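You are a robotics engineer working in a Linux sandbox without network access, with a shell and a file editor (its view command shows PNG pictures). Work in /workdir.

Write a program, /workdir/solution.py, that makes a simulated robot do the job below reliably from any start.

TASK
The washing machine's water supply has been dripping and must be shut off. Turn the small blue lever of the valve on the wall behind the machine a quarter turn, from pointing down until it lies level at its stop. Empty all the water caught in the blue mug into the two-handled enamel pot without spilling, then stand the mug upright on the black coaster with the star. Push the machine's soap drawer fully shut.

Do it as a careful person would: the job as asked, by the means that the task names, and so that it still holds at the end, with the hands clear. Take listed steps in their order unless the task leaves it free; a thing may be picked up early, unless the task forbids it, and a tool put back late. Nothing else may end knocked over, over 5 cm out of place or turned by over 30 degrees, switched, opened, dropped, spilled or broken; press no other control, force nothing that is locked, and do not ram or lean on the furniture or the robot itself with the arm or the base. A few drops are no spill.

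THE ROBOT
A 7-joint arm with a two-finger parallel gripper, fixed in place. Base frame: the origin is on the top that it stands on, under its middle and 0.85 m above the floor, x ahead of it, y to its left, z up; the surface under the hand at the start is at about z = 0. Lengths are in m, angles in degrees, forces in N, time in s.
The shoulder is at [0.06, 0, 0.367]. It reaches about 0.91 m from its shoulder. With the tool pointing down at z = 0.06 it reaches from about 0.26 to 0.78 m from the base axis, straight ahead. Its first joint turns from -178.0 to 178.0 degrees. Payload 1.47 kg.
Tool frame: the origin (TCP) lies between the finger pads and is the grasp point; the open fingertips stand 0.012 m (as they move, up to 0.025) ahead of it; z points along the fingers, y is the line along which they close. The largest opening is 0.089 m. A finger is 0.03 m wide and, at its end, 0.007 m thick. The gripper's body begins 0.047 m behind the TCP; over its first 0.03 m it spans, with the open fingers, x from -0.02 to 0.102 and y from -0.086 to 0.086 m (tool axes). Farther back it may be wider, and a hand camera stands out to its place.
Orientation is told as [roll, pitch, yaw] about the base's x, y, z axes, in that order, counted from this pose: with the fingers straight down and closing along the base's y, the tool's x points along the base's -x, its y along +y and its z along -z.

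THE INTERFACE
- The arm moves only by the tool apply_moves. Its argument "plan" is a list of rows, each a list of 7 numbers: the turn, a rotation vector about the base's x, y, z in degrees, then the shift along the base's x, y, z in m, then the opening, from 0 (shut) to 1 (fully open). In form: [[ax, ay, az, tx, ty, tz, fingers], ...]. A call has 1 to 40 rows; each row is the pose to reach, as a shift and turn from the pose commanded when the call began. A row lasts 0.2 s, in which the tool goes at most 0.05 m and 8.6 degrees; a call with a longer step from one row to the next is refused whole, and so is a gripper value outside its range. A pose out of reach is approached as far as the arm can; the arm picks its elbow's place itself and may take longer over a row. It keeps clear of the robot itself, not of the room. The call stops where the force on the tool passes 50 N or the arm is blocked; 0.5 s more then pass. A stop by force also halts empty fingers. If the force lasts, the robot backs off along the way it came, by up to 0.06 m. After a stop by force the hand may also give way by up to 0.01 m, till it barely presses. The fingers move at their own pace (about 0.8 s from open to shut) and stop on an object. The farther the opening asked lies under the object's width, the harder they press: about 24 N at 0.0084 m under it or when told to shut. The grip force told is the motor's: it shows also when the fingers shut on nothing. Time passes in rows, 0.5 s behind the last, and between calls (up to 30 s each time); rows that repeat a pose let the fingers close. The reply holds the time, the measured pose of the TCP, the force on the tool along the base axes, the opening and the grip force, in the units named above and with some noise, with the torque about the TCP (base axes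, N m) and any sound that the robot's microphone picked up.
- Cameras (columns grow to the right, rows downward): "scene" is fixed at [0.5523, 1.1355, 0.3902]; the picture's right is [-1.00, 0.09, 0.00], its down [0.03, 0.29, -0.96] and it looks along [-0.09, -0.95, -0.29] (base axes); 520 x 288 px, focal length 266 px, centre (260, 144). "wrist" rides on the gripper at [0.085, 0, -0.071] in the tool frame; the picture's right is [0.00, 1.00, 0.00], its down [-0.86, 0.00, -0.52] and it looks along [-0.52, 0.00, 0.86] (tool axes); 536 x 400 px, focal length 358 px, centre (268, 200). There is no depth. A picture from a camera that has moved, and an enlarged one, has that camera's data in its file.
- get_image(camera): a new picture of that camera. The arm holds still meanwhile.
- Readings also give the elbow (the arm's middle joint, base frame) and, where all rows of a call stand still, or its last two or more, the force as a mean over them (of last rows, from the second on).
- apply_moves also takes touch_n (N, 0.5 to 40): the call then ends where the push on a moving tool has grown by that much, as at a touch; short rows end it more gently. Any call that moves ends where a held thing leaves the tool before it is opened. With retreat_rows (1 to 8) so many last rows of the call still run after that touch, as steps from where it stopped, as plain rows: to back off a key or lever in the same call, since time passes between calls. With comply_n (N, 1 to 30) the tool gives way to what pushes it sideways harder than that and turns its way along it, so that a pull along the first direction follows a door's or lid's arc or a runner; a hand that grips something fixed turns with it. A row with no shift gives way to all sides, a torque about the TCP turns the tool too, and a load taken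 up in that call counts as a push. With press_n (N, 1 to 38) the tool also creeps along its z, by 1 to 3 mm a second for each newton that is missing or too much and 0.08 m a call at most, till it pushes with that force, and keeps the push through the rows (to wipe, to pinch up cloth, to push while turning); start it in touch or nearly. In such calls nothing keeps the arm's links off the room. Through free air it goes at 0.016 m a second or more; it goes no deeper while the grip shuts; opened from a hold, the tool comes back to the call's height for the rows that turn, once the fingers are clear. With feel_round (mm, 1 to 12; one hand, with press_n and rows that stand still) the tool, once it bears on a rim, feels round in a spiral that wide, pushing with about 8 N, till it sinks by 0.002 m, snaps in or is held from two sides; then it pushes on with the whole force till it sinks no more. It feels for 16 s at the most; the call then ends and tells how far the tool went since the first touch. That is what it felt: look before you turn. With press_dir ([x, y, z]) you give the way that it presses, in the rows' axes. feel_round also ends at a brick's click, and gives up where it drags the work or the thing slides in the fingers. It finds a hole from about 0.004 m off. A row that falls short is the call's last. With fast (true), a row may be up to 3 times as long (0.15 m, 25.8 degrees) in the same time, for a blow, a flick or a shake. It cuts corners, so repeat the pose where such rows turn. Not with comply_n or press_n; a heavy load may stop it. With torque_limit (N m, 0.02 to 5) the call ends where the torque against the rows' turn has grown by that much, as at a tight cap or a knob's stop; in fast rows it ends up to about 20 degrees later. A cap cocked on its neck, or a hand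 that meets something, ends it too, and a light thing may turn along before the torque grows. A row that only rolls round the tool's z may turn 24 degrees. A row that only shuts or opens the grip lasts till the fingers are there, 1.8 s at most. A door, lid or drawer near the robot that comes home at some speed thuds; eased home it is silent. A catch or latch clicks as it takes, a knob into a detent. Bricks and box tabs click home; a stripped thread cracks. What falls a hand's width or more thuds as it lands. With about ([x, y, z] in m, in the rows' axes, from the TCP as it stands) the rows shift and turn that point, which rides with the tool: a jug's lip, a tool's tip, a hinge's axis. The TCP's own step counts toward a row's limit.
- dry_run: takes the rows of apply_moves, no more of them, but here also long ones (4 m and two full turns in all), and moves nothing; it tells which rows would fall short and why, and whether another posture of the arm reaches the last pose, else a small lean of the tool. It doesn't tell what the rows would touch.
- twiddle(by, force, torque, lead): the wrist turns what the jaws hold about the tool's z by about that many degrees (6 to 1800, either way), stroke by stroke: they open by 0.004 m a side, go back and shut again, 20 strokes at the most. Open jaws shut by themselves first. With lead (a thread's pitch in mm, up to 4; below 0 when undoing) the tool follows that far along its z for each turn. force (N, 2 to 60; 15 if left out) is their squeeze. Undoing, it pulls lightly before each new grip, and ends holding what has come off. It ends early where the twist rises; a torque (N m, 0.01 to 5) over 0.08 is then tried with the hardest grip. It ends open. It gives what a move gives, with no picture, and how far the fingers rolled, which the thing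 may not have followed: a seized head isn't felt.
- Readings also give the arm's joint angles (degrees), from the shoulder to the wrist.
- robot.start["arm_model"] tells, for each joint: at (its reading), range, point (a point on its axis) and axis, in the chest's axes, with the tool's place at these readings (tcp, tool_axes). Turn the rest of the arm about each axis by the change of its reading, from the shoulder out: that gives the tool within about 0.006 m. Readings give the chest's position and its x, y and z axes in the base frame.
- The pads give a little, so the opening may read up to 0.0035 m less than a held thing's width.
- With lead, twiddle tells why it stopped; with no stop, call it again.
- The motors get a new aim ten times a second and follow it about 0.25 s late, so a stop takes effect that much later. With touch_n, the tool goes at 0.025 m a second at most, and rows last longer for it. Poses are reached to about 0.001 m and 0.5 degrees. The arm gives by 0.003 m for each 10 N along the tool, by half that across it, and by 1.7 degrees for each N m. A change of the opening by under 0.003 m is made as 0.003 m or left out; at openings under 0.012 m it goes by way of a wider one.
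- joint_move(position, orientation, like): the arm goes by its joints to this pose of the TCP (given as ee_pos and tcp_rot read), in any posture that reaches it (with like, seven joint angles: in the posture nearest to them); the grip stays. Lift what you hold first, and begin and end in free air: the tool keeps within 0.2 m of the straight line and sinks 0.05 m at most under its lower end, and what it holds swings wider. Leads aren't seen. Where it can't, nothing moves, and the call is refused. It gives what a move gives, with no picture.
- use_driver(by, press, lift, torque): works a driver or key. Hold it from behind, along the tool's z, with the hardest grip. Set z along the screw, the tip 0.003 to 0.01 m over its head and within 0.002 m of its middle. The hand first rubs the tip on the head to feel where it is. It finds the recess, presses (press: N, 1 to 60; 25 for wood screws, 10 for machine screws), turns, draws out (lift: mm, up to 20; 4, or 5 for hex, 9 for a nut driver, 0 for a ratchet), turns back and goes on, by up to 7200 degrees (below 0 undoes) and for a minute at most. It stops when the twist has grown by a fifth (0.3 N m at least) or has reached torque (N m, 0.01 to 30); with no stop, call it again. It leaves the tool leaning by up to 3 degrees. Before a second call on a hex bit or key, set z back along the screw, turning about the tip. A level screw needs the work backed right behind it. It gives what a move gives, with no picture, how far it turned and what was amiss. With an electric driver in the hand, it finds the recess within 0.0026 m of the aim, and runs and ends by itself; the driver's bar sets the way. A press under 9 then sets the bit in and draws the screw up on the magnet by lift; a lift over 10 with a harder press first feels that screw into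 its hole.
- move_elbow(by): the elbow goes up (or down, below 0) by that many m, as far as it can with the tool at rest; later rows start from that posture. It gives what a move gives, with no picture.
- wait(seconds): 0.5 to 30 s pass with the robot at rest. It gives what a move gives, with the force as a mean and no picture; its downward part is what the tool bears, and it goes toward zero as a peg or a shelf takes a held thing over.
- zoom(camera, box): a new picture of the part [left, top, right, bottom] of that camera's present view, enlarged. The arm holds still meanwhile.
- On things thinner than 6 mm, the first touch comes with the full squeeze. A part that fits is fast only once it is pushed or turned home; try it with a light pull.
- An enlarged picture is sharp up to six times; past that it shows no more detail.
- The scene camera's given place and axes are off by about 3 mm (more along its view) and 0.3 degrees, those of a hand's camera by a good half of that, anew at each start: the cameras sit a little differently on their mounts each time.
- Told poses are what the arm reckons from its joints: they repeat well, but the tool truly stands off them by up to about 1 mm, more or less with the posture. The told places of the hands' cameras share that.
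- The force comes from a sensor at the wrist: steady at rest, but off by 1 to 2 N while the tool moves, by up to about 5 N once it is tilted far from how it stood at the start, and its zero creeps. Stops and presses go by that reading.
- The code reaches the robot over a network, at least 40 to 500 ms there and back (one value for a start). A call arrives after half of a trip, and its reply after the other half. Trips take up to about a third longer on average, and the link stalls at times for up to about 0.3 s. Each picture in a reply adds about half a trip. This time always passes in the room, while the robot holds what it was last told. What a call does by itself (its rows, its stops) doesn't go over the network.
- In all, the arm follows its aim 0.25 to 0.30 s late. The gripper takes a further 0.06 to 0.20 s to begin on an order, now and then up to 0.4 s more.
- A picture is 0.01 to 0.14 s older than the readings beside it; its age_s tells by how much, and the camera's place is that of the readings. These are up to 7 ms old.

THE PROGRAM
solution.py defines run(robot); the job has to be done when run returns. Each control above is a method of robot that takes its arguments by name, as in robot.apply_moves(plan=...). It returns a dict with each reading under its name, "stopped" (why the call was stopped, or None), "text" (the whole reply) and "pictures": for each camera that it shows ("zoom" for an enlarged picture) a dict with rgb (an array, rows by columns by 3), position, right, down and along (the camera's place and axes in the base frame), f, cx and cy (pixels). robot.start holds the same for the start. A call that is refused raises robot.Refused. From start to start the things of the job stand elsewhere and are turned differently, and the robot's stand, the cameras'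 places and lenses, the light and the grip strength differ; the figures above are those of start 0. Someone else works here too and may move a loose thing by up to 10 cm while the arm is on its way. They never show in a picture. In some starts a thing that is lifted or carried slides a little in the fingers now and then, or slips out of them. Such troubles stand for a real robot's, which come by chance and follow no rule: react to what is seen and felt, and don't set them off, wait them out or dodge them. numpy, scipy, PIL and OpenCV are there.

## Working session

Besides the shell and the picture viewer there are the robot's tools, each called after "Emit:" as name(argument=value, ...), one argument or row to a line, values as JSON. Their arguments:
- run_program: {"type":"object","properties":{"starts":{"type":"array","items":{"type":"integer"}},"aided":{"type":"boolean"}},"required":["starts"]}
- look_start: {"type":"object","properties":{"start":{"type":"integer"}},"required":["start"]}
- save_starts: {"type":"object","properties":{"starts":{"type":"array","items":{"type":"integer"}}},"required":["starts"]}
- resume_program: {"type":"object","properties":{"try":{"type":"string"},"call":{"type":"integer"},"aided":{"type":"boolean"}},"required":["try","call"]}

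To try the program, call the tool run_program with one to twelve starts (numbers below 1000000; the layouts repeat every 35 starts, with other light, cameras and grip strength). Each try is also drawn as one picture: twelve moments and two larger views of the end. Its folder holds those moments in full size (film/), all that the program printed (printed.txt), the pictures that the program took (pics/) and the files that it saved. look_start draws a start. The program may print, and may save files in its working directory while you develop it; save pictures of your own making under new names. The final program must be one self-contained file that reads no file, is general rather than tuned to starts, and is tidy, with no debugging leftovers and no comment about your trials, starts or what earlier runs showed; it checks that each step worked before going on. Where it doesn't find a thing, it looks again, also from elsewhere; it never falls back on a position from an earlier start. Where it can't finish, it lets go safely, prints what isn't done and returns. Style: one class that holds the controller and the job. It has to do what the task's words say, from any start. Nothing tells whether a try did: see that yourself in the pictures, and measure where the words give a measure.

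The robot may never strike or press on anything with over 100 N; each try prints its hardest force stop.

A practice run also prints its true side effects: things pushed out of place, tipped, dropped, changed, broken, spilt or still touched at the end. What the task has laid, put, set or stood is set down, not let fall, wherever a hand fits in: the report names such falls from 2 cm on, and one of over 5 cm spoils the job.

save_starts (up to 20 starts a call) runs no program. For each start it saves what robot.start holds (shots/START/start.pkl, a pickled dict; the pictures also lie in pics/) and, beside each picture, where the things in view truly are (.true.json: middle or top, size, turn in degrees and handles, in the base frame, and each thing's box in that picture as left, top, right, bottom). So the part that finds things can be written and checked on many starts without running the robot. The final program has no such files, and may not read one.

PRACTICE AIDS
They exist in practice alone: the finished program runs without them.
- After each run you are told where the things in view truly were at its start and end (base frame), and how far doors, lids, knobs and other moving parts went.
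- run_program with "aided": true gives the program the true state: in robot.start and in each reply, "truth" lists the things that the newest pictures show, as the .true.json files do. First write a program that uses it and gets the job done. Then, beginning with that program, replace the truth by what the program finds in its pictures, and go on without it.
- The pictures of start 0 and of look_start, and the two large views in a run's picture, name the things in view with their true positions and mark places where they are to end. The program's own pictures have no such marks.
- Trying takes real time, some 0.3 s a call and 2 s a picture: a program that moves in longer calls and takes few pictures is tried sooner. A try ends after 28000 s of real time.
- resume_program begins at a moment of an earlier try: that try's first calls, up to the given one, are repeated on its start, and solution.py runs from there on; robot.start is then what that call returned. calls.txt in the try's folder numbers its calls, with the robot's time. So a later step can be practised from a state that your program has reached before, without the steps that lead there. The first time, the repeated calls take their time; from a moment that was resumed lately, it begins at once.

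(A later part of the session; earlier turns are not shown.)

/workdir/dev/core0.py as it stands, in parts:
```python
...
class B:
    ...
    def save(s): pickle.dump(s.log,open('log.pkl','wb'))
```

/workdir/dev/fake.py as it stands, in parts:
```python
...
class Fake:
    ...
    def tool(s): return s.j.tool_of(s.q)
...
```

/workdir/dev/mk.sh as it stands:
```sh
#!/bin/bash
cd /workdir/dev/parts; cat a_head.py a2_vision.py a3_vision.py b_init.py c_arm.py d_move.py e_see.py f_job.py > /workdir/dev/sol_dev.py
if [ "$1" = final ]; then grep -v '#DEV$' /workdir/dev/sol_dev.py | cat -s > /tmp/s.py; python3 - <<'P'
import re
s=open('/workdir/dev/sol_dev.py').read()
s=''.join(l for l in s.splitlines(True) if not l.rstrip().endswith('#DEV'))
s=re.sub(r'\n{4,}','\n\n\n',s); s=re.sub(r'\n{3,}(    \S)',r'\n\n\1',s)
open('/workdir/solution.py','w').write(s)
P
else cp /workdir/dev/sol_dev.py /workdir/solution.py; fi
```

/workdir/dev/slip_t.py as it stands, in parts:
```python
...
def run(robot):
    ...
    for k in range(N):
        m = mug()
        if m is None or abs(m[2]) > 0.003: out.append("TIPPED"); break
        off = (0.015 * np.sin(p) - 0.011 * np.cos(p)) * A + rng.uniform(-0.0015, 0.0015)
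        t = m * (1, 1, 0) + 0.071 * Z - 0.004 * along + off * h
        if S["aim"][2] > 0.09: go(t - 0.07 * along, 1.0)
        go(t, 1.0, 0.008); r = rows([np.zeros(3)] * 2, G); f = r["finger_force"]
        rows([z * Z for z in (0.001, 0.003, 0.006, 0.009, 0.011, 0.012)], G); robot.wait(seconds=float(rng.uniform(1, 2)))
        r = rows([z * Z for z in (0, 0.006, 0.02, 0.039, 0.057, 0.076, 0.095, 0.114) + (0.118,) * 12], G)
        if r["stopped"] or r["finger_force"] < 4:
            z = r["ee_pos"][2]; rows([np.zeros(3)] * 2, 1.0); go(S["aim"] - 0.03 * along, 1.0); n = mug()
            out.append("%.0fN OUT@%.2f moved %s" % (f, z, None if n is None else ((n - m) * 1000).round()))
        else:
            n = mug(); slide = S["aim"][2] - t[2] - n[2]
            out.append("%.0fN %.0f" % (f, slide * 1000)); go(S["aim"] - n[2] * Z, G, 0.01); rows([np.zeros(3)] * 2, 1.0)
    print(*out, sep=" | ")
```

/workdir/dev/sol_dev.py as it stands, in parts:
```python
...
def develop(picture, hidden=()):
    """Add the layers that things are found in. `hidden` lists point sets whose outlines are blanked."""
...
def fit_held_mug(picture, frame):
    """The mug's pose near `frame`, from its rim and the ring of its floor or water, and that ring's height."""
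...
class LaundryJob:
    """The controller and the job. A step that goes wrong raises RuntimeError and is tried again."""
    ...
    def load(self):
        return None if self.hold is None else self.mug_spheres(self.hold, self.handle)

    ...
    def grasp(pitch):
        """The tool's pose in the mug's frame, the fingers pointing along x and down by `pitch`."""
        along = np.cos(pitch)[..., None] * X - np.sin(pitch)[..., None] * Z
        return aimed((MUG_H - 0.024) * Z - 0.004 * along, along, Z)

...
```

```bash
cd /workdir; (echo "A, G, SEED, N = 1, 0.85, 2, 20"; cat dev/slip_t.py) > solution.py
```

```text
(no output)
```

Emit:
resume_program(
  try="031_start154",
  call=44,
  aided=true,
)

```text
start 154: the program ran to its end; ended at 121 s after 28 calls; force stops 0; side effects: tea mug tipped; spilled 78 ml or g; something was spilt; picture: runs/039_start154/film.png
truly, at the start (base frame, m): washer stop valve lever middle [0.63, -0.442, 0.226], turned to 0.0 degrees (shut 0.0, open 90.0); mug middle [0.329, -0.175, 0.048], turned 28.0 degrees; enamel dye pot middle [0.693, -0.072, 0.05], turned 112.0 degrees; powdered coaster middle [0.484, -0.315, 0.004], turned 171.0 degrees; washing machine soap drawer middle [0.686, 0.103, -0.08], slid to 0.1 (shut 0.0, open 0.2); laundry detergent middle [0.41, -0.38, 0.692], turned 180.0 degrees
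truly, at the end (base frame, m): washer stop valve lever middle [0.654, -0.442, 0.25], turned to 90.0 degrees (shut 0.0, open 90.0); mug middle [0.286, -0.287, 0.033], turned -34.0 degrees; enamel dye pot middle [0.693, -0.072, 0.05], turned 112.0 degrees; powdered coaster middle [0.484, -0.315, 0.004], turned 171.0 degrees; washing machine soap drawer middle [0.686, 0.103, -0.08], slid to 0.1 (shut 0.0, open 0.2); powdered coaster middle [0.341, -0.304, 0.004], turned -90.0 degrees; washing machine plug middle [0.32, -0.481, 0.243], turned 180.0 degrees; washing machine cord middle [0.344, -0.484, 0.062]; washing machine program dial middle [0.505, 0.094, -0.073], turned to -0.0 degrees (shut 0.0, open 315.0)
truly, parts that move: washer stop valve lever turns from 0 (shut) to 90 (open) degrees: 0 at the start, 0 to 90 on the way, 90 at the end; washing machine soap drawer slides from 0 (shut) to 200 (open) mm: 100 at the start, 100 to 100 on the way, 100 at the end; washing machine program dial turns from 0 (shut) to 315 (open) degrees: -0 at the start, -0 to -0 on the way, -0 at the end; tumble dryer water tank slides from 0 (shut) to 200 (open) mm: 0 at the start, 0 to 0 on the way, 0 at the end
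17N 0 | 16N 0 | 17N OUT@0.20 moved [-41. -93. -15.] | TIPPED
```

```bash
cd /workdir; sed -i 's/for z in (0, 0.006, 0.02, 0.039, 0.057, 0.076, 0.095, 0.114) + (0.118,) \* 12\]/for z in list(np.arange(20) * 0.006) + [0.118] * 8]/' dev/slip_t.py; grep -c arange dev/slip_t.py; (echo "A, G, SEED, N = 0, 0.7, 3, 20"; cat dev/slip_t.py) > solution.py
```

```text
1
```

Emit:
resume_program(
  try="031_start154",
  call=44,
  aided=true,
)

```text
start 154: the program ran to its end; ended at 438 s after 183 calls; force stops 0; side effects: none; picture: runs/040_start154/film.png
truly, at the start (base frame, m): washer stop valve lever middle [0.63, -0.442, 0.226], turned to 0.0 degrees (shut 0.0, open 90.0); mug middle [0.329, -0.175, 0.048], turned 28.0 degrees; enamel dye pot middle [0.693, -0.072, 0.05], turned 112.0 degrees; powdered coaster middle [0.484, -0.315, 0.004], turned 171.0 degrees; washing machine soap drawer middle [0.686, 0.103, -0.08], slid to 0.1 (shut 0.0, open 0.2); laundry detergent middle [0.41, -0.38, 0.692], turned 180.0 degrees
truly, at the end (base frame, m): washer stop valve lever middle [0.654, -0.442, 0.25], turned to 90.0 degrees (shut 0.0, open 90.0); mug middle [0.285, -0.201, 0.048], turned 19.0 degrees; enamel dye pot middle [0.693, -0.072, 0.05], turned 112.0 degrees; powdered coaster middle [0.484, -0.315, 0.004], turned 171.0 degrees; washing machine soap drawer middle [0.686, 0.103, -0.08], slid to 0.1 (shut 0.0, open 0.2); powdered coaster middle [0.336, -0.3, 0.004], turned -90.0 degrees; washing machine cord middle [0.344, -0.484, 0.062]; washing machine plug middle [0.32, -0.481, 0.243], turned 180.0 degrees; tumble dryer water tank middle [0.038, 0.032, -0.082], slid to 0.0 (shut 0.0, open 0.2); washing machine program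 dial middle [0.505, 0.094, -0.073], turned to -0.0 degrees (shut 0.0, open 315.0); green cotton piece middle [-0.15, -0.13, 0.001], its own corners [[-0.33, 0.07, 0.001], [-0.33, -0.33, 0.001], [0.03, -0.33, 0.001], [0.03, 0.07, 0.001]], 100% lying open
truly, parts that move: washer stop valve lever turns from 0 (shut) to 90 (open) degrees: 0 at the start, 0 to 90 on the way, 90 at the end; washing machine soap drawer slides from 0 (shut) to 200 (open) mm: 100 at the start, 100 to 100 on the way, 100 at the end; washing machine program dial turns from 0 (shut) to 315 (open) degrees: -0 at the start, -0 to -0 on the way, -0 at the end; tumble dryer water tank slides from 0 (shut) to 200 (open) mm: 0 at the start, 0 to 0 on the way, 0 at the end
28N 0 | 28N 1 | 28N 8 | 28N 0 | 28N 6 | 28N 0 | 28N 0 | 28N 0 | 28N 10 | 28N 1 | 28N 31 | 28N -1 | 28N 0 | 28N OUT@0.13 moved [-11. -13.   0.] | 28N 35 | 28N 0 | 28N 0 | 28N 0 | 28N 0 | 28N 0
```

```bash
cd /workdir/dev; ./mk.sh; cat > t_slide.py <<'P'
import sys,glob,json,numpy as np,importlib.util
from PIL import Image
sp=importlib.util.spec_from_file_location('m','/workdir/dev/sol_dev.py'); m=importlib.util.module_from_spec(sp); sp.loader.exec_module(m)
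ims=[]
for run,pitch in [a.split(':') for a in sys.argv[1:]]:
  o=[]
  for f in sorted(glob.glob(f'/workdir/runs/{run}*/pics/*_wrist.png')):
    j=json.load(open(f[:-3]+'json')); p={k:np.array(v) if isinstance(v,list) else v for k,v in j.items()}; p['rgb']=np.array(Image.open(f).convert('RGB'))
    cam=np.eye(4); cam[:3]=np.c_[p['right'],p['down'],p['along'],p['position']]; tool=cam@np.linalg.inv(m.CAMERA_IN_TOOL)
    if not 0.195<tool[2,3]<0.21 or abs(np.degrees(np.arcsin(-tool[2,2]))-float(pitch))>2: continue
    frame=tool@np.linalg.inv(m.LaundryJob.grasp(np.radians(np.array(float(pitch)))))
    got,lv=m.fit_held_mug(m.develop(p),frame)
    d=None if got is None else (np.linalg.inv(frame)@got)
    o.append('None' if d is None else '%s t%.0f'%((d[:3,3]*1000).round().astype(int),np.degrees(np.arccos(min(d[2,2],1)))))
    if d is None or abs(d[2,3])>0.015: ims.append(Image.open(f).convert('RGB').resize((268,200)))
  print(run,*o,sep=' | ')
if ims:
    W=Image.new('RGB',(268*len(ims),200))
    for k,im in enumerate(ims): W.paste(im,(268*k,0))
    W.save('m.png')
P
OMP_NUM_THREADS=1 python3 t_slide.py 040:49
```

```text
040 | [0 0 1] t0 | [-2  0  0] t1 | [ 4  0 -6] t2 | [-2  1  1] t0 | [ 1  1 -4] t2 | [-2  1  1] t1 | [-2  1  1] t1 | [-3  1  1] t1 | [  1   1 -10] t1 | [-2  1  1] t1 | [  3   0 -31] t1 | [-1  1  1] t1 | [-3  1  1] t0 | [  4   1 -34] t0 | [-1  1  1] t0 | [-2  0  1] t0 | [0 0 0] t0 | [-1  1  0] t0 | [-2  0  1] t0
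```

View /workdir/dev/m.png

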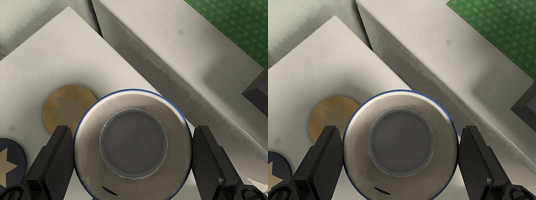

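```bash
cd /workdir/dev; ls; ls parts; cat mk.sh; wc -l parts/*; cat parts/f_job.py
```

```text
armfit.py
core0.py
emp.py
fake.py
final_v1.py
final_v2.py
fk.sh
inject.py
kin.py
lg.sh
lib.py
lint.py
m.png
m1.png
mk.sh
mm.py
mont.py
offl.py
old
parts
parts_bak_023
rim1.py
sc0.png
sc1.png
sc2.png
sc3.png
shots.py
slip_t.py
sol_dev.py
sumr.py
t1.py
t1run.py
t_c.py
t_cal.py
t_d.py
t_dr.py
t_e.py
t_h.py
t_h2.py
t_hold.py
t_lev.py
t_mv.py
t_pp.py
t_reg.py
t_ring.py
t_slide.py
t_top.py
t_u.py
t_v.py
t_ves.py
t_x.py
t_x2.py
t_x3.py
t_x4.py
t_y.py
tab.py
tab2.py
tri.py
vis.py
wire.py
wr0.png
wr1.png
wr2.png
wr3.png
a2_vision.py
a3_vision.py
a_head.py
b_init.py
c_arm.py
d_move.py
e_see.py
f_job.py
#!/bin/bash
cd /workdir/dev/parts; cat a_head.py a2_vision.py a3_vision.py b_init.py c_arm.py d_move.py e_see.py f_job.py > /workdir/dev/sol_dev.py
if [ "$1" = final ]; then grep -v '#DEV$' /workdir/dev/sol_dev.py | cat -s > /tmp/s.py; python3 - <<'P'
import re
s=open('/workdir/dev/sol_dev.py').read()
s=''.join(l for l in s.splitlines(True) if not l.rstrip().endswith('#DEV'))
s=re.sub(r'\n{4,}','\n\n\n',s); s=re.sub(r'\n{3,}(    \S)',r'\n\n\1',s)
open('/workdir/solution.py','w').write(s)
P
else cp /workdir/dev/sol_dev.py /workdir/solution.py; fi
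  116 parts/a2_vision.py
  218 parts/a3_vision.py
  130 parts/a_head.py
   37 parts/b_init.py
  171 parts/c_arm.py
  106 parts/d_move.py
  111 parts/e_see.py
  537 parts/f_job.py
 1426 total
    # ------------------------------------------------------------------ the valve

    def see_lever(self, picture):
        found = None if picture is None else find_lever(picture, self.room, self.lever, self.pivot)
        if found is not None:
            self.pivot, self.lever = found
        self.log("lever", len(self.shots) - 1, None if found is None else (self.pivot.round(4), round(np.degrees(self.lever), 1)))  #DEV
        return found is not None

    def locate_lever(self):
        along, out = self.room[:3, 0], self.room[:3, 1]
        for x, z in [(0.05, 0.25), (0.2, 0.25), (-0.15, 0.25), (0.05, 0.15), (0.05, 0.35), (0.3, 0.2)]:
            if self.pivot is None:
                wall = (self.room @ (x, -TOP_DEPTH / 2, z, 1))[:3]
                self.see_lever(self.look_at(wall, out - 0.4 * along + 0.15 * Z, 0.42))
            if self.pivot is not None:
                middle = (lever_frame(self.room, self.pivot, self.lever) @ (0, 0, -0.025, 1))[:3]
                if self.see_lever(self.look_at(middle, out - 0.3 * along + 0.2 * Z, 0.23, 0.25)):
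                    return
        self.pivot, self.lever = None, 0.0
        raise RuntimeError("the valve's lever is not to be seen")

    def lever_pose(self, angle, lean, back=0.0):
        """The shut hand with its fingers' edge against the lever at this angle, or `back` from there."""
        frame = lever_frame(self.room, self.pivot, angle)
        ahead, out, inward = frame[:3, :3].T
        along = -np.sin(lean)[..., None] * inward - np.cos(lean)[..., None] * out
        tip = self.pivot - 0.045 * inward - (LEVER_WIDTH / 2 + 0.015) * ahead - 0.014 * out
        return aimed(tip - (0.025 + back) * along, along, ahead)

    def push_lever(self):
        """Push the lever round with the shut fingers till it goes no farther."""
        self.set_grip(0.0)
        gap, end = np.radians(10), np.radians(90)
        lean = np.radians(self.rng.uniform(0, 25, 900))
        ready = self.lever_pose(self.lever - gap, lean, 0.07)
        q, score = self.clear_postures(ready)
        arc = [self.lever_pose(a, lean) for a in np.linspace(self.lever - gap, end + 1.5 * gap, 14)]
        path = between(ready, arc[0], 2) + arc + [self.lever_pose(end - gap, lean, 0.07)]
        _, score = self.rehearse(q, score, path, SHUT_HAND[:len(PALM)], ignore=("valve", "hose"))
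        best = self.go_to_best(q, score)
        if best is None:
            raise RuntimeError("the arm finds no clear way to the valve")
        lean = lean[best]
        self.see_lever(self.picture())
        told = got = self.lever - gap
        free = self.force()
        self.glide([self.lever_pose(told, lean, 0.07)], speed=0.04)
        moving = self.glide([self.lever_pose(told, lean)], speed=0.04, touch_n=8)
        while moving and told < end + 3 * gap:
            step = max(0.75 * (end - got), np.radians(3))
            moving = self.glide([self.lever_pose(told + s, lean) for s in np.linspace(0, step, 9)[1:]], 0.02, 15)
            push, before, told = np.linalg.norm(self.force() - free), got, told + step
            middle = (self.tool @ (LEVER_WIDTH / 2 + 0.015, 0, 0.018, 1))[:3]
            x, _, z = self.to_room(middle) - self.to_room(self.pivot)
            got = np.arctan2(x, -z)
            self.log("told %.1f got %.1f push %.1f" % (np.degrees(told), np.degrees(got), push), (self.aim - self.tool)[:3, 3] @ self.tool[:3, :3])  #DEV
            if push > 42 or (got > end - gap and got - before < 0.3 * step):
                break
        self.lever = min(got, end)
        self.glide([self.lever_pose(a, lean) for a in np.linspace(got, got - 1.2 * gap, 3)], 0.03, 20)
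        self.glide([self.aim @ pose(shift=-0.07 * Z)], speed=0.04, touch_n=10)
        self.see_lever(self.picture())

    def shut_valve(self):
        self.locate_lever()
        if self.lever < LEVEL:
            self.push_lever()
            self.locate_lever()
        if self.lever < LEVEL:
            raise RuntimeError("the lever does not lie level")

    # ------------------------------------------------------------------ planning with the mug

    @staticmethod
    def grasp(pitch):
        """The tool's pose in the mug's frame, the fingers pointing along x and down by `pitch`."""
        along = np.cos(pitch)[..., None] * X - np.sin(pitch)[..., None] * Z
        return aimed((MUG_H - 0.024) * Z - 0.004 * along, along, Z)

    @staticmethod
    def mug_spheres(hold, handle):
        """The held mug as spheres in the tool frame."""
        body = np.concatenate([circle(0.029, 0.01, 8), circle(0.029, MUG_H - 0.01, 8), [MUG_H / 2 * Z]])
        ear = carried(pose(Z * np.asarray(handle)[..., None]), np.array([(0.06, 0, 0.068), (0.06, 0, 0.042)]))
        points = np.concatenate([np.broadcast_to(body, ear.shape[:-2] + body.shape), ear], -2)
        radii = np.broadcast_to(np.array([0.013] * 16 + [0.04, 0.02, 0.02])[:, None], points.shape[:-1] + (1,))
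        return np.concatenate([carried(np.linalg.inv(hold), points), radii], -1)

    def held_frame(self):
        return self.tool @ np.linalg.inv(self.hold)

    def as_held(self, count):
        """The present state, `count` times over: posture, margin, the mug's frame, the hold, the handle's angle."""
        return (np.tile(self.q, (count, 1)), np.full(count, AMPLE), np.tile(self.held_frame(), (count, 1, 1)),
                np.tile(self.hold, (count, 1, 1)), np.full(count, self.handle))

    def try_carry(self, q, score, start, hold, handle, goal, draws):
        """Rehearse carrying the mug upright from `start` to `goal`: aside, up, across in a bow, down and in.

        Five numbers from 0 to 1 shape each way. Gives the last postures, the margins, the ways and their costs."""
        asides = [0.25 * np.maximum(draws[:, k, None] - 0.6, 0) * heading(2 * np.pi * draws[:, k + 1]) for k in (0, 2)]
        a, b = start[:, :3, 3] + asides[0], goal[:, :3, 3] + asides[1]
        bow = 0.25 * draws[:, 4, None] ** 3 * unit((a + b) * (1, 1, 0))
        first, turn = yaw_of(start), wrap(yaw_of(goal) - yaw_of(start))
        across = [pose(Z * (first + turn * part)[:, None],
                       (a + (b - a) * part + bow * np.sin(np.pi * part)) * (1, 1, 0) + CARRY_HEIGHT * Z)
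                  for part in np.linspace(0, 1, 11)]
        out, down = pose(Z * first[:, None], a), pose(Z * (first + turn)[:, None], b)
        way = (between(start, out, 2) + between(out, across[0], 3) + across[1:]
               + between(across[-1], down, 3) + between(down, goal, 2))
        load, path = self.mug_spheres(hold, handle), [frame @ hold for frame in way]
        q, score = self.rehearse(q, score, path[:4], OPEN_HAND, load, ("top", "mug"))
        q, score = self.rehearse(q, score, path[4:], OPEN_HAND, load, ("mug",))
        detours = sum(np.linalg.norm(v, axis=1) for v in asides + [bow])
        return q, score, np.stack(way, 1), 0.02 * detours + 0.001 * np.abs(turn)

    def pour_way(self, hold, handle, draws, tilts):
        """Mug frames that tip it over one point of its rim, with that point over the pot and all else above it.

        Three numbers from 0 to 1 give that point, the mug's heading and how far the heading swings meanwhile.
        Also gives that point's angle from the way the fingers point."""
        side = np.radians(25 + 46 * np.sqrt(np.abs(2 * draws[..., 0] - 1))) * np.where(draws[..., 0] < 0.5, -1, 1)
        pot = self.foot["pot"]
        yaw = np.arctan2(pot[1], pot[0]) + 4.6 * (draws[..., 1] - 0.5)
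        swing = np.sign(side) * (3.2 * draws[..., 2] - 0.2)
        lip = MUG_R * heading(side) + MUG_H * Z
        parts = np.concatenate([np.broadcast_to(OPEN_HAND, side.shape + OPEN_HAND.shape),
                                self.mug_spheres(hold, handle) + (0, 0, 0, SAG)], -2)
        points = carried(hold, parts[..., :3]) - lip[..., None, :]
        way = []
        for tilt in tilts:
            turned = yaw + swing * tilt / FULL_TILT
            frame = pose(Z * turned[..., None]) @ pose(heading(side + np.pi / 2) * np.radians(tilt))
            lowest = (carried(frame, points)[..., 2] - parts[..., 3]).min(-1)
            over = pot - 0.015 * heading(turned + side) + (POT_H + 0.022 - lowest)[..., None] * Z
            frame[..., :3, 3] = over - carried(frame, lip[..., None, :])[..., 0, :]
            way.append(frame)
        return way, side

    def try_pour(self, q, score, frame, hold, handle, draws):
        """Rehearse carrying the mug to the pot and tipping it there, as eight numbers from 0 to 1 say.

        Tipped sideways the mug rests on a finger; tipped forward it hangs by friction, which counts as less margin."""
        pour, side = self.pour_way(hold, handle, draws, np.linspace(0, FULL_TILT, 13))
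        past_handle = np.abs(wrap(side - handle)) > np.radians(35)
        score = np.where(past_handle, np.minimum(score, 0.04 * (1.1 - np.cos(side))), -1)
        q, score, way, cost = self.try_carry(q, score, frame, hold, handle, pour[0], draws[:, 3:])
        load = self.mug_spheres(hold, handle)
        _, score = self.rehearse(q, score, [tipped @ hold for tipped in pour], OPEN_HAND, load, ("mug",))
        fall = (pour[9] @ (0, 0, MUG_H, 1))[:, 2] - POT_H
        return score, way, cost + 0.03 * fall

    def try_standing(self, q, score, goal, hold, handle):
        """Rehearse lowering the mug to `goal` and drawing the hand back from it."""
        q, score = self.rehearse(q, score, [goal @ hold], OPEN_HAND, self.mug_spheres(hold, handle), ("top", "mug"))
        return self.rehearse(q, score, between(goal @ hold, goal @ hold @ pose(shift=-STAND_OFF * Z), 2),
                             OPEN_HAND, ignore=("mug",))[1]

    def standings(self, place, count):
        """Random frames for the mug to stand at a place."""
        return pose(Z * self.rng.uniform(-np.pi, np.pi, (count, 1)), place)

    def branch(self, score, count):
        """Indices of `count` plans to go on from, the better ones more often."""
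        weight = np.where(score > LEAST, np.minimum(score, 0.03) ** 3, 0)
        return self.rng.choice(len(score), count, p=weight / weight.sum()) if weight.any() else np.zeros(0, int)

    def try_grasps(self, to_coaster, count=2500):
        """Random grasps from which the mug can be emptied and, if asked, stood on the coaster: one row for each,
        of the posture to begin in, the pitch, the heading, the way of pouring, the margin and the cost."""
        pitch, yaw = np.radians(self.rng.uniform(20, 62, count)), self.rng.uniform(-np.pi, np.pi, count)
        handle = wrap(self.yaw["mug"] - yaw)
        away, steep = np.degrees(np.abs(handle)), np.degrees(pitch)
        fits = (away < 50) | ((away > 155) & (steep > 48)) | ((away > 135) & (steep > 55))
        pitch, yaw, handle = pitch[fits], yaw[fits], handle[fits]
        hold, frame = self.grasp(pitch), pose(Z * yaw[:, None], self.foot["mug"])
        ready = frame @ hold @ pose(shift=-STAND_OFF * Z)
        first, score = self.clear_postures(ready)
        q, score = self.rehearse(first, score, between(ready, frame @ hold, 2), OPEN_HAND, ignore=("mug",))
        self.log("grasps", (score > LEAST).sum(), score.max())  #DEV
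        i = self.branch(score, count)
        score = score[i]
        if len(i) and to_coaster:
            goal = self.standings(self.foot["coaster"] + COASTER_H * Z, len(i))
            there, ease = self.postures(goal @ hold[i])
            score = self.try_standing(there, np.minimum(score, ease), goal, hold[i], handle[i])
            self.log("places", (score > LEAST).sum(), score.max())  #DEV
            j = self.branch(score, count)
            i, score = i[j], score[j]
        cost, draws = np.zeros(len(i)), self.rng.random((len(i), 8))
        if len(i) and not self.emptied:
            score, _, cost = self.try_pour(q[i], score, pose(shift=0.012 * Z) @ frame[i], hold[i], handle[i], draws)
            self.log("pours", (score > LEAST).sum(), score.max())  #DEV
        return np.column_stack([first[i], pitch[i], yaw[i], draws, score, cost + 0.005 * pitch[i]])

    def bring_mug(self, goals, cost=0.0, to_stand=False):
        """Carry the mug to the best of these frames, or over it if it is to stand there; gives its index, or None.

        Only the empty mug may travel by the joints, where it can't be carried upright."""
        def going_on(q, score, i):
            return self.try_standing(q, score, goals[i], self.hold, self.handle) if to_stand else score

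        ends, cost = pose(shift=HOVER * to_stand * Z) @ goals, np.broadcast_to(cost, len(goals))
        there, room_there = self.clear_postures(ends @ self.hold)
        room_there, best = going_on(there, room_there, slice(None)), (LEAST, None, None)
        for _ in range(5):
            i = self.branch(room_there, 1000)
            if len(i) and best[0] < 0.015:
                q, score, ways, detour = self.try_carry(*self.as_held(len(i)), ends[i], self.rng.random((len(i), 5)))
                score = going_on(q, score, i)
                k = np.argmax(np.where(score > LEAST, score - cost[i] - detour, -1))
                self.log("carry", (score > LEAST).sum(), score[k])  #DEV
                best = max(best, (score[k], i[k], ways[k]), key=lambda plan: plan[0])
        if best[1] is None:
            return self.go_to_best(there, room_there, cost) if self.emptied else None
        self.carry(best[2])
        return best[1]

    # ------------------------------------------------------------------ handling the mug

    def carry(self, way, **pace):
        if not self.glide([frame @ self.hold for frame in way], **pace):
            raise RuntimeError("the arm was stopped while it carried the mug")
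< truncated lines 317-338 >
... @ pose(shift=self.eye_error)
                self.log("hold", len(self.shots) - 1, (old - self.hold)[:3, 3], np.degrees(turn_between(self.hold, old)).round(1), level, self.state["opening"])  #DEV
                return level
        raise RuntimeError("the mug is not to be seen in the fingers")

    def take_hold(self, hold, handle):
        """Take note of a new hold. The mug still stands, centred by the fingers, so the camera's error shows."""
        self.hold, self.handle, self.eye_error = hold, handle, np.zeros(3)
        self.taken_from = self.foot.pop("mug")
        self.measure_hold()
        error = (hold - self.hold)[:3, 3] * (0, 1, 1)
        self.eye_error = error @ hold[:3, :3]
        self.hold = self.first_hold = pose(shift=error) @ self.hold

    def check_hold(self):
        """Stand the mug down, to be taken anew, if it has slid or turned too far in the fingers to be tipped."""
        if (np.linalg.norm((self.hold - self.first_hold)[:3, 3]) > 0.009
                or np.linalg.norm(turn_between(self.hold, self.first_hold)) > np.radians(10)):
            self.put_aside()
            raise RuntimeError("the mug has slid in the fingers")

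    def lift(self):
        """Raise the mug a little and see that it has come along."""
        self.carry([pose(shift=0.012 * Z) @ self.held_frame()], speed=0.03)
        self.measure_hold()
        self.check_hold()

    def pick_up(self):
        self.set_grip(1.0)
        for name in ("pot", "mug") if self.emptied else ("coaster", "pot", "mug"):
            self.locate(name)
        plans = self.try_grasps(to_coaster=True)
        for attempt in range(14):
            if (plans[:, -2] > 0.018).sum() < 5:
                to_coaster = self.emptied or attempt < 10 or (plans[:, -2] > LEAST).any()
                plans = np.concatenate([plans, self.try_grasps(to_coaster)])
        best = self.go_to_best(plans[:, :7], plans[:, -2], plans[:, -1])
        if best is None:
            raise RuntimeError("the arm finds no way to take the mug")
        pitch, yaw, self.pour_draws = plans[best, 7], plans[best, 8], plans[best, 9:17]
        self.log("pitch", np.degrees(pitch).round(), "handle", np.degrees(wrap(self.yaw["mug"] - yaw)).round())  #DEV
        planned, handle = dict(self.foot), wrap(self.yaw["mug"] - yaw)
        if ("mug" not in self.notice(self.picture(), "mug")
                or any(np.linalg.norm(self.foot[name] - planned[name]) > 0.014 for name in ("mug", "pot"))):
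            raise RuntimeError("the mug or the pot was moved")
        self.yaw["mug"] = yaw + handle  # from here the handle may be hidden
        hold, frame = self.grasp(pitch), pose(Z * yaw, self.foot["mug"])
        ready = frame @ hold @ pose(shift=-STAND_OFF * Z)
        if self.glide([ready, frame @ hold], speed=0.04, touch_n=6):
            seen, _ = fit_held_mug(self.picture(past_mug=False), frame)
            self.log("between", None if seen is None else (np.linalg.inv(frame) @ seen @ (0, 0, MUG_H, 1))[:3] - MUG_H * Z)  #DEV
            if seen is not None and np.linalg.norm((seen - frame) @ (0, 0, MUG_H, 1) * (1, 1, 0.4, 0)) < 0.008:
                self.set_grip(0.7)
                self.log("gripped", self.state["opening"], self.state["finger_force"])  #DEV
                if abs(self.state["opening"] - 2 * MUG_R) < 0.003:
                    self.take_hold(hold, handle)
                    self.lift()
                    return
                self.set_grip(1.0)
        self.glide([ready], speed=0.05)
        raise RuntimeError("the fingers did not get round the mug")

    def set_down(self, place):
        """Stand the mug at a place, feeling for the support, and let go of it; tells whether there was a way."""
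        goals = self.standings(place, 4000)
        best = self.bring_mug(goals, to_stand=True)
        if best is None:
            return False

        def lower(height, speed):
            self.carry([pose(shift=height * Z) @ goals[best]], speed=speed)

        for height in (HOVER, 0.012):
            lower(height, 0.03)
            self.measure_hold()
        lower(0.006, 0.02)
        hanging = self.force()[2]
        for height in np.arange(0.004, -0.017, -0.0015):
            lower(height, 0.01)
            borne = self.force()[2] - hanging
            self.log("down %.4f %.1f" % (height, borne))  #DEV
            if borne > 3:
                self.let_go()
                return True
        lower(HOVER, 0.03)
        raise RuntimeError("nothing bears the mug")

    def put_aside(self):
        """Stand the held mug back where it was, or else on the nearest free place."""
        frame = self.held_frame()
        if np.linalg.norm(frame[:3, 3] - self.taken_from) < 0.02:
            self.carry([pose(Z * yaw_of(frame), self.taken_from)], speed=0.02)
            self.let_go()
            return
        places = grid(self.room, TOP_WIDTH / 2 - 0.08, TOP_DEPTH / 2 - 0.08, 0.07).reshape(-1, 3)
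        things = [self.foot[name] for name in ("pot", "coaster")]
        free = [p for p in places if all(np.linalg.norm(p - foot) > 0.16 for foot in things)]
        for place in [self.taken_from] + sorted(free, key=lambda p: np.linalg.norm(p - self.tool[:3, 3])):
            if self.set_down(place):
                return

    def go_over_pot(self):
        """Carry the mug to where it can be tipped."""
        self.check_hold()
        best = None
        for _ in range(10):
            draws = self.rng.random((1200, 8))
            changes = self.rng.normal(size=(500, 8)) * np.linspace(0, 0.15, 500)[:, None]
            draws[:500] = np.clip(self.pour_draws + changes, 0, 1)
            score, ways, cost = self.try_pour(*self.as_held(len(draws)), draws)
            i = np.argmax(np.where(score > LEAST, score - cost, -1))
            if score[i] > LEAST and (best is None or score[i] > best[0]):
                best, self.pour_draws = (score[i], ways[i]), draws[i]
            if best is not None and best[0] > 0.018:
                break
        if best is None:
            self.put_aside()
            raise RuntimeError("the arm can't tip the mug over the pot with this hold")
        self.log("pour plan", best[0], self.pour_draws.round(2))  #DEV
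        self.carry(best[1])
        self.measure_hold()
        self.check_hold()

    def tip(self, trail, tilt):
        """Tip the mug on to this tilt, as it now lies in the fingers. The trail has a pose for every 5 degrees."""
        tilts = range(5 * len(trail) - 5, tilt + 1, 5)
        way, _ = self.pour_way(self.hold, np.array(self.handle), self.pour_draws, tilts)
        path = [frame @ self.hold for frame in way]
        _, score = self.rehearse(self.q[None], np.array([AMPLE]), path, OPEN_HAND, self.load())
        self.log("tip", tilt, score[0])  #DEV
        if score[0] <= 0:
            raise RuntimeError("the arm can't tip the mug any farther")
        trail += path[1:]
        self.carry(way, spin=12)
        self.measure_hold()

    def tip_back(self, trail):
        """Go back along the trail, higher where the mug now hangs lower."""
        load = self.load()
        last = np.argmin([np.linalg.norm(turn_between(self.tool, knot)) for knot in trail])
        lifts = [max(POT_H + 0.02 - (carried(knot, load[:, :3])[:, 2] - load[:, 3]).min(), 0) for knot in trail]
        self.glide([pose(shift=lift * Z) @ knot for lift, knot in zip(lifts, trail)][last::-1], spin=28)

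    def pour(self):
        """Tip the mug over the pot till it has drained, once the pot is seen to be there, and bring it upright."""
        unmoved = False
        for _ in range(4):
            self.go_over_pot()
            planned, trail = self.foot["pot"], [self.aim]
            try:
                seen = "pot" in self.notice(self.picture())
                if not seen:
                    self.tip(trail, 20)
                    seen = "pot" in self.notice(self.picture())
                if np.linalg.norm(self.foot["pot"] - planned) < 0.02 and (seen or unmoved):
                    for tilt in (45, 80, FULL_TILT, FULL_TILT, FULL_TILT):
                        self.tip(trail, tilt)
                        if self.held_frame()[2, 2] < np.cos(np.radians(FULL_TILT - 7)):
                            self.take(self.robot.wait(seconds=3))
                            return
                    raise RuntimeError("the mug turns in the fingers")
            finally:
                if self.hold is not None:
                    self.tip_back(trail)
            if not seen:
                self.locate("pot")
            unmoved = np.linalg.norm(self.foot["pot"] - planned) < 0.02
        raise RuntimeError("the pot is not to be seen under the mug")

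    def empty_mug(self):
        if self.hold is None:
            self.pick_up()
        self.pour()
        level = self.measure_hold()
        if level is not None and level > MUG_FLOOR + 0.005:
            raise RuntimeError("there is still water in the mug")
        self.emptied = True

    def mug_is_on_coaster(self):
        """Look at the mug from above, and from the side at the coaster's edge under it."""
        self.locate("mug")
        foot = self.foot["mug"]
        for span in np.radians([360, 180, 90, 90]):
            sides = Z + heading(self.rng.uniform(-np.pi, np.pi) + self.rng.uniform(0, span, VIEWS))
            picture = self.look_at(foot + 0.02 * Z, sides, 0.32)
            if picture is not None:
                found = find_coaster(picture, self.room)
                if found is None:
                    found = find_coaster(develop(picture, [mug_outline(pose(shift=foot))]), self.room, foot)
                self.log("under", len(self.shots) - 1, found, foot)  #DEV
                if found is not None:
                    self.foot["coaster"] = found
                    return np.linalg.norm((found - foot)[:2]) < 0.015
        with contextlib.suppress(RuntimeError):  # the mug may be hiding it
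            self.locate("coaster")
        return False

    def stand_mug(self):
        if self.hold is None:
            if self.mug_is_on_coaster():
                return
            self.pick_up()
        self.locate("coaster")
        if not self.set_down(self.foot["coaster"] + COASTER_H * Z):
            self.put_aside()
            raise RuntimeError("the arm can't stand the mug on the coaster with this hold")
        if not self.mug_is_on_coaster():
            raise RuntimeError("the mug does not stand on the middle of the coaster")

    # ------------------------------------------------------------------ the drawer

    def see_open_drawer(self, places):
        """Look down along the machine's front at these places along the wall, till the open drawer shows."""
        for x in places:
            picture = self.look_at((self.room @ (x, TOP_DEPTH / 2 + 0.06, -PANEL_DROP, 1))[:3],
                                   Z + 0.1 * self.room[:3, 1] - 0.2 * self.room[:3, 0], 0.38)
            found = None if picture is None else find_drawer(picture, self.room)
            self.log("drawer", len(self.shots) - 1, None if found is None else self.to_room(found))  #DEV
            if found is not None:
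                self.drawer = found
                return True
        return False

    def shut_drawer(self):
        along, out = self.room[:3, 0], self.room[:3, 1]
        if self.drawer is None and not self.see_open_drawer([0.15, -0.15, 0.0, 0.2, -0.2, 0.1]):
            raise RuntimeError("the soap drawer is not to be seen")
        self.set_grip(0.0)
        count, travel = 2000, self.to_room(self.drawer)[1] - TOP_DEPTH / 2
        slant = self.rng.uniform((0.7, 0), 1.3, (count, 2))
        pointing = unit(-Z - slant[:, :1] * out + slant[:, 1:] * along)
        tips = self.drawer - 0.03 * Z + self.rng.uniform(-0.04, 0.02, (count, 1)) * along
        touch = aimed(tips - 0.025 * pointing, pointing, out + 0.3 * self.rng.normal(size=(count, 3)))
        corners = carried(touch, np.array([(x, y, 0.025) for x in (-0.015, 0.015) for y in (-0.007, 0.007)]))
        touch[:, :3, 3] -= ((corners - self.drawer) @ out).min(1)[:, None] * out
        start, home = pose(shift=0.03 * out) @ touch, pose(shift=-travel * out) @ touch
        ready = pose(shift=0.08 * Z) @ start
        q, score = self.clear_postures(ready)
        _, score = self.rehearse(q, score, between(ready, start, 2) + between(start, home, 4),
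                                 SHUT_HAND[SHUT_HAND[:, 2] < -0.04], ignore=("drawer",))
        best = self.go_to_best(q, score, 0.02 * pointing @ out)
        if best is None:
            raise RuntimeError("the arm finds no clear way to the soap drawer")
        self.clicked, push, short = False, 0.0, np.inf
        if self.glide([start[best]], touch_n=8):
            free = self.force()
            for depth in np.r_[-0.012, np.arange(-0.006, 0.045, 0.003)]:
                moving = self.glide([pose(shift=-depth * out) @ home[best]], speed=0.03)
                push, short = (self.force() - free) @ out, (self.tool - home[best])[:3, 3] @ out
                self.log("push %.3f %.1f N short %.4f" % (depth, push, short), self.clicked)  #DEV
                if not moving or push > (12 if self.clicked else 38):
                    break
        away = pose(shift=0.03 * out) @ self.tool
        self.glide([away, pose(shift=0.08 * Z) @ away], speed=0.06)
        self.set_grip(1.0)
        if self.see_open_drawer([self.to_room(self.drawer)[0]]) or push < 12 or short > 0.012:
            raise RuntimeError("the soap drawer is not fully shut")

    # ------------------------------------------------------------------ the job

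    def review(self):
        """See that the mug and the lever are still as they were left, and end with the hand clear."""
        self.stand_mug()
        self.shut_valve()

    def run(self):
        steps = {"find the washing machine": self.survey, "shut the valve": self.shut_valve,
                 "empty the mug into the pot": self.empty_mug, "stand the mug on the coaster": self.stand_mug,
                 "shut the soap drawer": self.shut_drawer, "see that all still holds": self.review}
        troubles = (RuntimeError, ValueError, self.robot.Refused)
        for done, step in enumerate(steps.values()):
            for _ in range(8):
                try:
                    step()
                    break
                except troubles as error:
                    trouble = error
                    self.log("TROUBLE", repr(error)); print("!", error)  #DEV
            else:
                if self.hold is not None:
                    with contextlib.suppress(*troubles):
                        self.put_aside()
                print(f"Not done: {'; '.join(list(steps)[done:])}. Reason: {trouble}.")
                break
        else:
            print("All steps are done.")
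        if self.dropped:
            print("The mug slipped out of the fingers on the way; water may have been spilled.")


def run(robot):
    LaundryJob(robot).run()
```

```bash
cd /workdir/dev; sed -n 205,245p parts/f_job.py; cat parts/d_move.py; cat parts/b_init.py
```

```text
        there, room_there = self.clear_postures(ends @ self.hold)
        room_there, best = going_on(there, room_there, slice(None)), (LEAST, None, None)
        for _ in range(5):
            i = self.branch(room_there, 1000)
            if len(i) and best[0] < 0.015:
                q, score, ways, detour = self.try_carry(*self.as_held(len(i)), ends[i], self.rng.random((len(i), 5)))
                score = going_on(q, score, i)
                k = np.argmax(np.where(score > LEAST, score - cost[i] - detour, -1))
                self.log("carry", (score > LEAST).sum(), score[k])  #DEV
                best = max(best, (score[k], i[k], ways[k]), key=lambda plan: plan[0])
        if best[1] is None:
            return self.go_to_best(there, room_there, cost) if self.emptied else None
        self.carry(best[2])
        return best[1]

    # ------------------------------------------------------------------ handling the mug

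    def carry(self, way, **pace):
        if not self.glide([frame @ self.hold for frame in way], **pace):
            raise RuntimeError("the arm was stopped while it carried the mug")

    def check_grip(self):
        if self.hold is not None and self.state["opening"] < 2 * MUG_R - 0.007:
            self.dropped = True
            self.let_go()
            raise RuntimeError("the mug has slipped out of the fingers")

    def let_go(self):
        """Open the fingers and draw them back from the mug."""
        frame = self.held_frame()
        self.foot["mug"] = np.minimum(frame[:3, 3], (np.inf, np.inf, COASTER_H))
        self.yaw["mug"], self.hold = yaw_of(frame) + self.handle, None
        self.set_grip(1.0)
        self.glide([self.aim @ pose(shift=-STAND_OFF * Z)], speed=0.05)

    def measure_hold(self):
        """See how the mug lies in the fingers now; gives the height of its water or floor, if that shows."""
        for _ in range(2):
            frame, level = fit_held_mug(self.picture(past_mug=False), self.held_frame())
            if frame is not None:
                old = self.hold  #DEV
    # ------------------------------------------------------------------ moving

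    def take(self, reply):
        self.state = reply
        self.q = np.radians(reply["joint angles"])
        self.tool = pose(shift=reply["ee_pos"])
        self.tool[:3, :3] = Rotation.from_euler("xyz", reply["tcp_rot"], degrees=True).as_matrix() @ TOOL_AT_REST
        self.clicked |= "click" in reply.get("text", "").partition("heard:")[2]
        if "heard:" in reply.get("text", ""): self.log([l for l in reply["text"].split("\n") if "heard:" in l])  #DEV
        if reply.get("stopped"): self.log("STOP", reply["stopped"], reply["wrist_force"], reply["opening"])  #DEV
        return reply

    def force(self):
        return np.array(self.take(self.robot.wait(seconds=0.5))["wrist_force"])

        if opening != self.grip:
            self.grip = opening
            self.take(self.robot.apply_moves(plan=[[0.0] * 6 + [opening]] * 2))

    def hand(self):
        return OPEN_HAND if self.grip > 0.3 else SHUT_HAND

    def load(self):
        return None if self.hold is None else self.mug_spheres(self.hold, self.handle)

    def glide(self, path, speed=0.1, spin=22.0, **options):
        """Lead the tool through these poses, easing in and out; tells whether it got to the end."""
        knots = [self.aim] + list(path)
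        spans = np.array([max(np.linalg.norm(b[:3, 3] - a[:3, 3]) / speed,
                              np.degrees(np.linalg.norm(turn_between(a, b))) / spin, 1e-6)
                          for a, b in zip(knots, knots[1:])])
        times = np.r_[0, np.cumsum(spans)]
        steps = int(np.ceil(times[-1] / 0.2)) + 4
        for call in np.array_split(np.arange(steps), int(np.ceil(steps / 40))):
            pace = np.minimum(4, np.minimum(call - call[0], call[-1] - call) + 1.0)
            rows = []
            for moment in times[-1] * (call[0] + len(call) * np.cumsum(pace) / pace.sum()) / steps:
                k = min(np.searchsorted(times, moment, "right") - 1, len(spans) - 1)
                goal = blend(knots[k], knots[k + 1], (moment - times[k]) / spans[k])
                rows.append([*np.degrees(turn_between(self.aim, goal)), *(goal - self.aim)[:3, 3], self.grip])
            stopped = self.take(self.robot.apply_moves(plan=np.array(rows).tolist(), **options))["stopped"]
            if self.hold is not None: self.log("glide", len(rows), "from", self.aim[:3, 3], "to", goal[:3, 3], "at", self.tool[:3, 3], "F", self.state["wrist_force"], self.state["opening"], self.state["finger_force"], self.state["text"] if stopped else "")  #DEV
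            self.aim = self.tool if stopped else goal
            self.check_grip()
            if stopped:
                return False
        if np.linalg.norm((self.aim - self.tool)[:3, 3]) > 0.002: self.log("lag", (self.aim - self.tool)[:3, 3], self.state["wrist_force"])  #DEV
        return True

    def hop(self, q):
        goal = self.tool_of(q)
        with warnings.catch_warnings():
            warnings.simplefilter("ignore")
            angles = Rotation.from_matrix(goal[:3, :3] @ TOOL_AT_REST).as_euler("xyz", degrees=True)
        try:
            self.take(self.robot.joint_move(position=goal[:3, 3].tolist(), orientation=angles.tolist(),
                                            like=np.degrees(q).tolist()))
        except self.robot.Refused:
            self.log("hop refused", np.degrees(self.q).round(), np.degrees(q).round())  #DEV
            return False
        self.aim = self.tool
        self.check_grip()
        if self.state["stopped"] or np.abs(self.q - q).max() > 0.1: self.log("hop off", self.state["stopped"], np.degrees(self.q).round(), np.degrees(q).round())  #DEV
        return not self.state["stopped"] and np.abs(self.q - q).max() < 0.35

    def travel(self, goal):
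        """Go by the joints to this posture; tells whether the arm got there."""
        for _ in range(3):
            way = self.route(goal, self.hand(), self.load())
            if way is None:
                return False
            at = 0
            while at < len(way) - 1:
                to = at + 1
                while to < len(way) - 1 and self.is_short_cut(way[at:to + 2]):
                    to += 1
                if not self.hop(way[to]):
                    break
                at = to
            else:
                return True
        return False

    def is_short_cut(self, way):
        """Whether one straight joint move stays close to this stretch of a way."""
        straight = np.linspace(way[0], way[-1], len(way))
        tips = self.tool_of(way)[:, :3, 3]
        return (np.abs(straight - way).max() < 0.02 and np.abs(way[-1] - way[0]).max() < 1.0
                and np.abs(tips - np.linspace(tips[0], tips[-1], len(way))).max() < 0.03)

    def clear_postures(self, goals):
        """A posture for each goal pose of the tool, and its margin."""
        q, ease = self.postures(goals)
        return q, np.minimum(np.minimum(ease, AMPLE), self.margin(q, self.hand(), self.load()))

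    def go_to_best(self, q, score, cost=0.0):
        """Travel to the best of the postures q that can be got to; gives its index, or None."""
        worth = score - cost - 0.002 * np.linalg.norm(q - self.q, axis=1)
        for i in [i for i in np.argsort(-worth) if score[i] > LEAST][:12]:
            if self.travel(q[i]):
                self.log("at", "margin %.3f" % score[i], "of", (score > LEAST).sum(), np.degrees(self.q).round())  #DEV
                return i
        self.log("no way", (score > LEAST).sum())  #DEV
        return None

class LaundryJob:
    """The controller and the job. A step that goes wrong raises RuntimeError and is tried again."""

    def __init__(self, robot):
        self.robot = robot
        self.rng = np.random.default_rng(0)
        self.clicked = False
        self.take(robot.start)
        self.build_arm(robot.start["arm_model"], np.array(robot.start["chest position"]))
        self.aim, self.grip = self.tool, 1.0  # what the arm and the fingers were last told
        self.room = None                      # the pose of the washing machine's top
        self.pivot, self.lever = None, 0.0    # the point of the lever's face on its axis, and its angle
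        self.foot, self.yaw = {}, {}          # where the loose things were last seen standing, and their handles
        self.hold = None                      # the tool's pose in the mug's frame, while the mug is held
        self.first_hold = None                # the same, when it was taken
        self.eye_error = np.zeros(3)          # how far off the camera sees the held mug, in the tool frame
        self.handle = 0.0                     # the handle's angle in that frame
        self.taken_from = None                # where the held mug stood
        self.pour_draws = None                # the way of pouring that the hold was chosen for
        self.emptied, self.dropped = False, False
        self.drawer = None                    # the middle of the upper edge of the drawer's face, as last seen open
        self.truth = {}; self.shots = []; self.note_truth(robot.start)  #DEV

    def log(self, *a):  #DEV
        with open("dev.txt", "a") as f: print("%5.0f" % self.state.get("clock", 0), *[x.round(4) if isinstance(x, (np.ndarray, np.floating)) else x for x in a], file=f)  #DEV

    def note_truth(self, reply, tag=None):  #DEV
        import pickle  #DEV
        seen = set()  #DEV
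        for t in reply.get("truth", []):  #DEV
            name = t["name"]  #DEV
            if name == "powdered coaster" and (name in seen or (name in self.truth and np.linalg.norm(np.subtract(t["centre"], self.truth[name]["centre"])) > 0.11)): continue  #DEV
            self.truth[name] = t; seen.add(name)  #DEV
        for cam, p in reply.get("pictures", {}).items():  #DEV
            self.shots.append(dict(tag=tag or "start", cam=cam, truth=dict(self.truth), tool=self.tool.copy(), hold=self.hold, opening=self.state["opening"], room=self.room, foot=dict(self.foot), pic={k: v for k, v in p.items() if k != "rgb"}))  #DEV
        pickle.dump(self.shots, open("shots.pkl", "wb"))  #DEV
```

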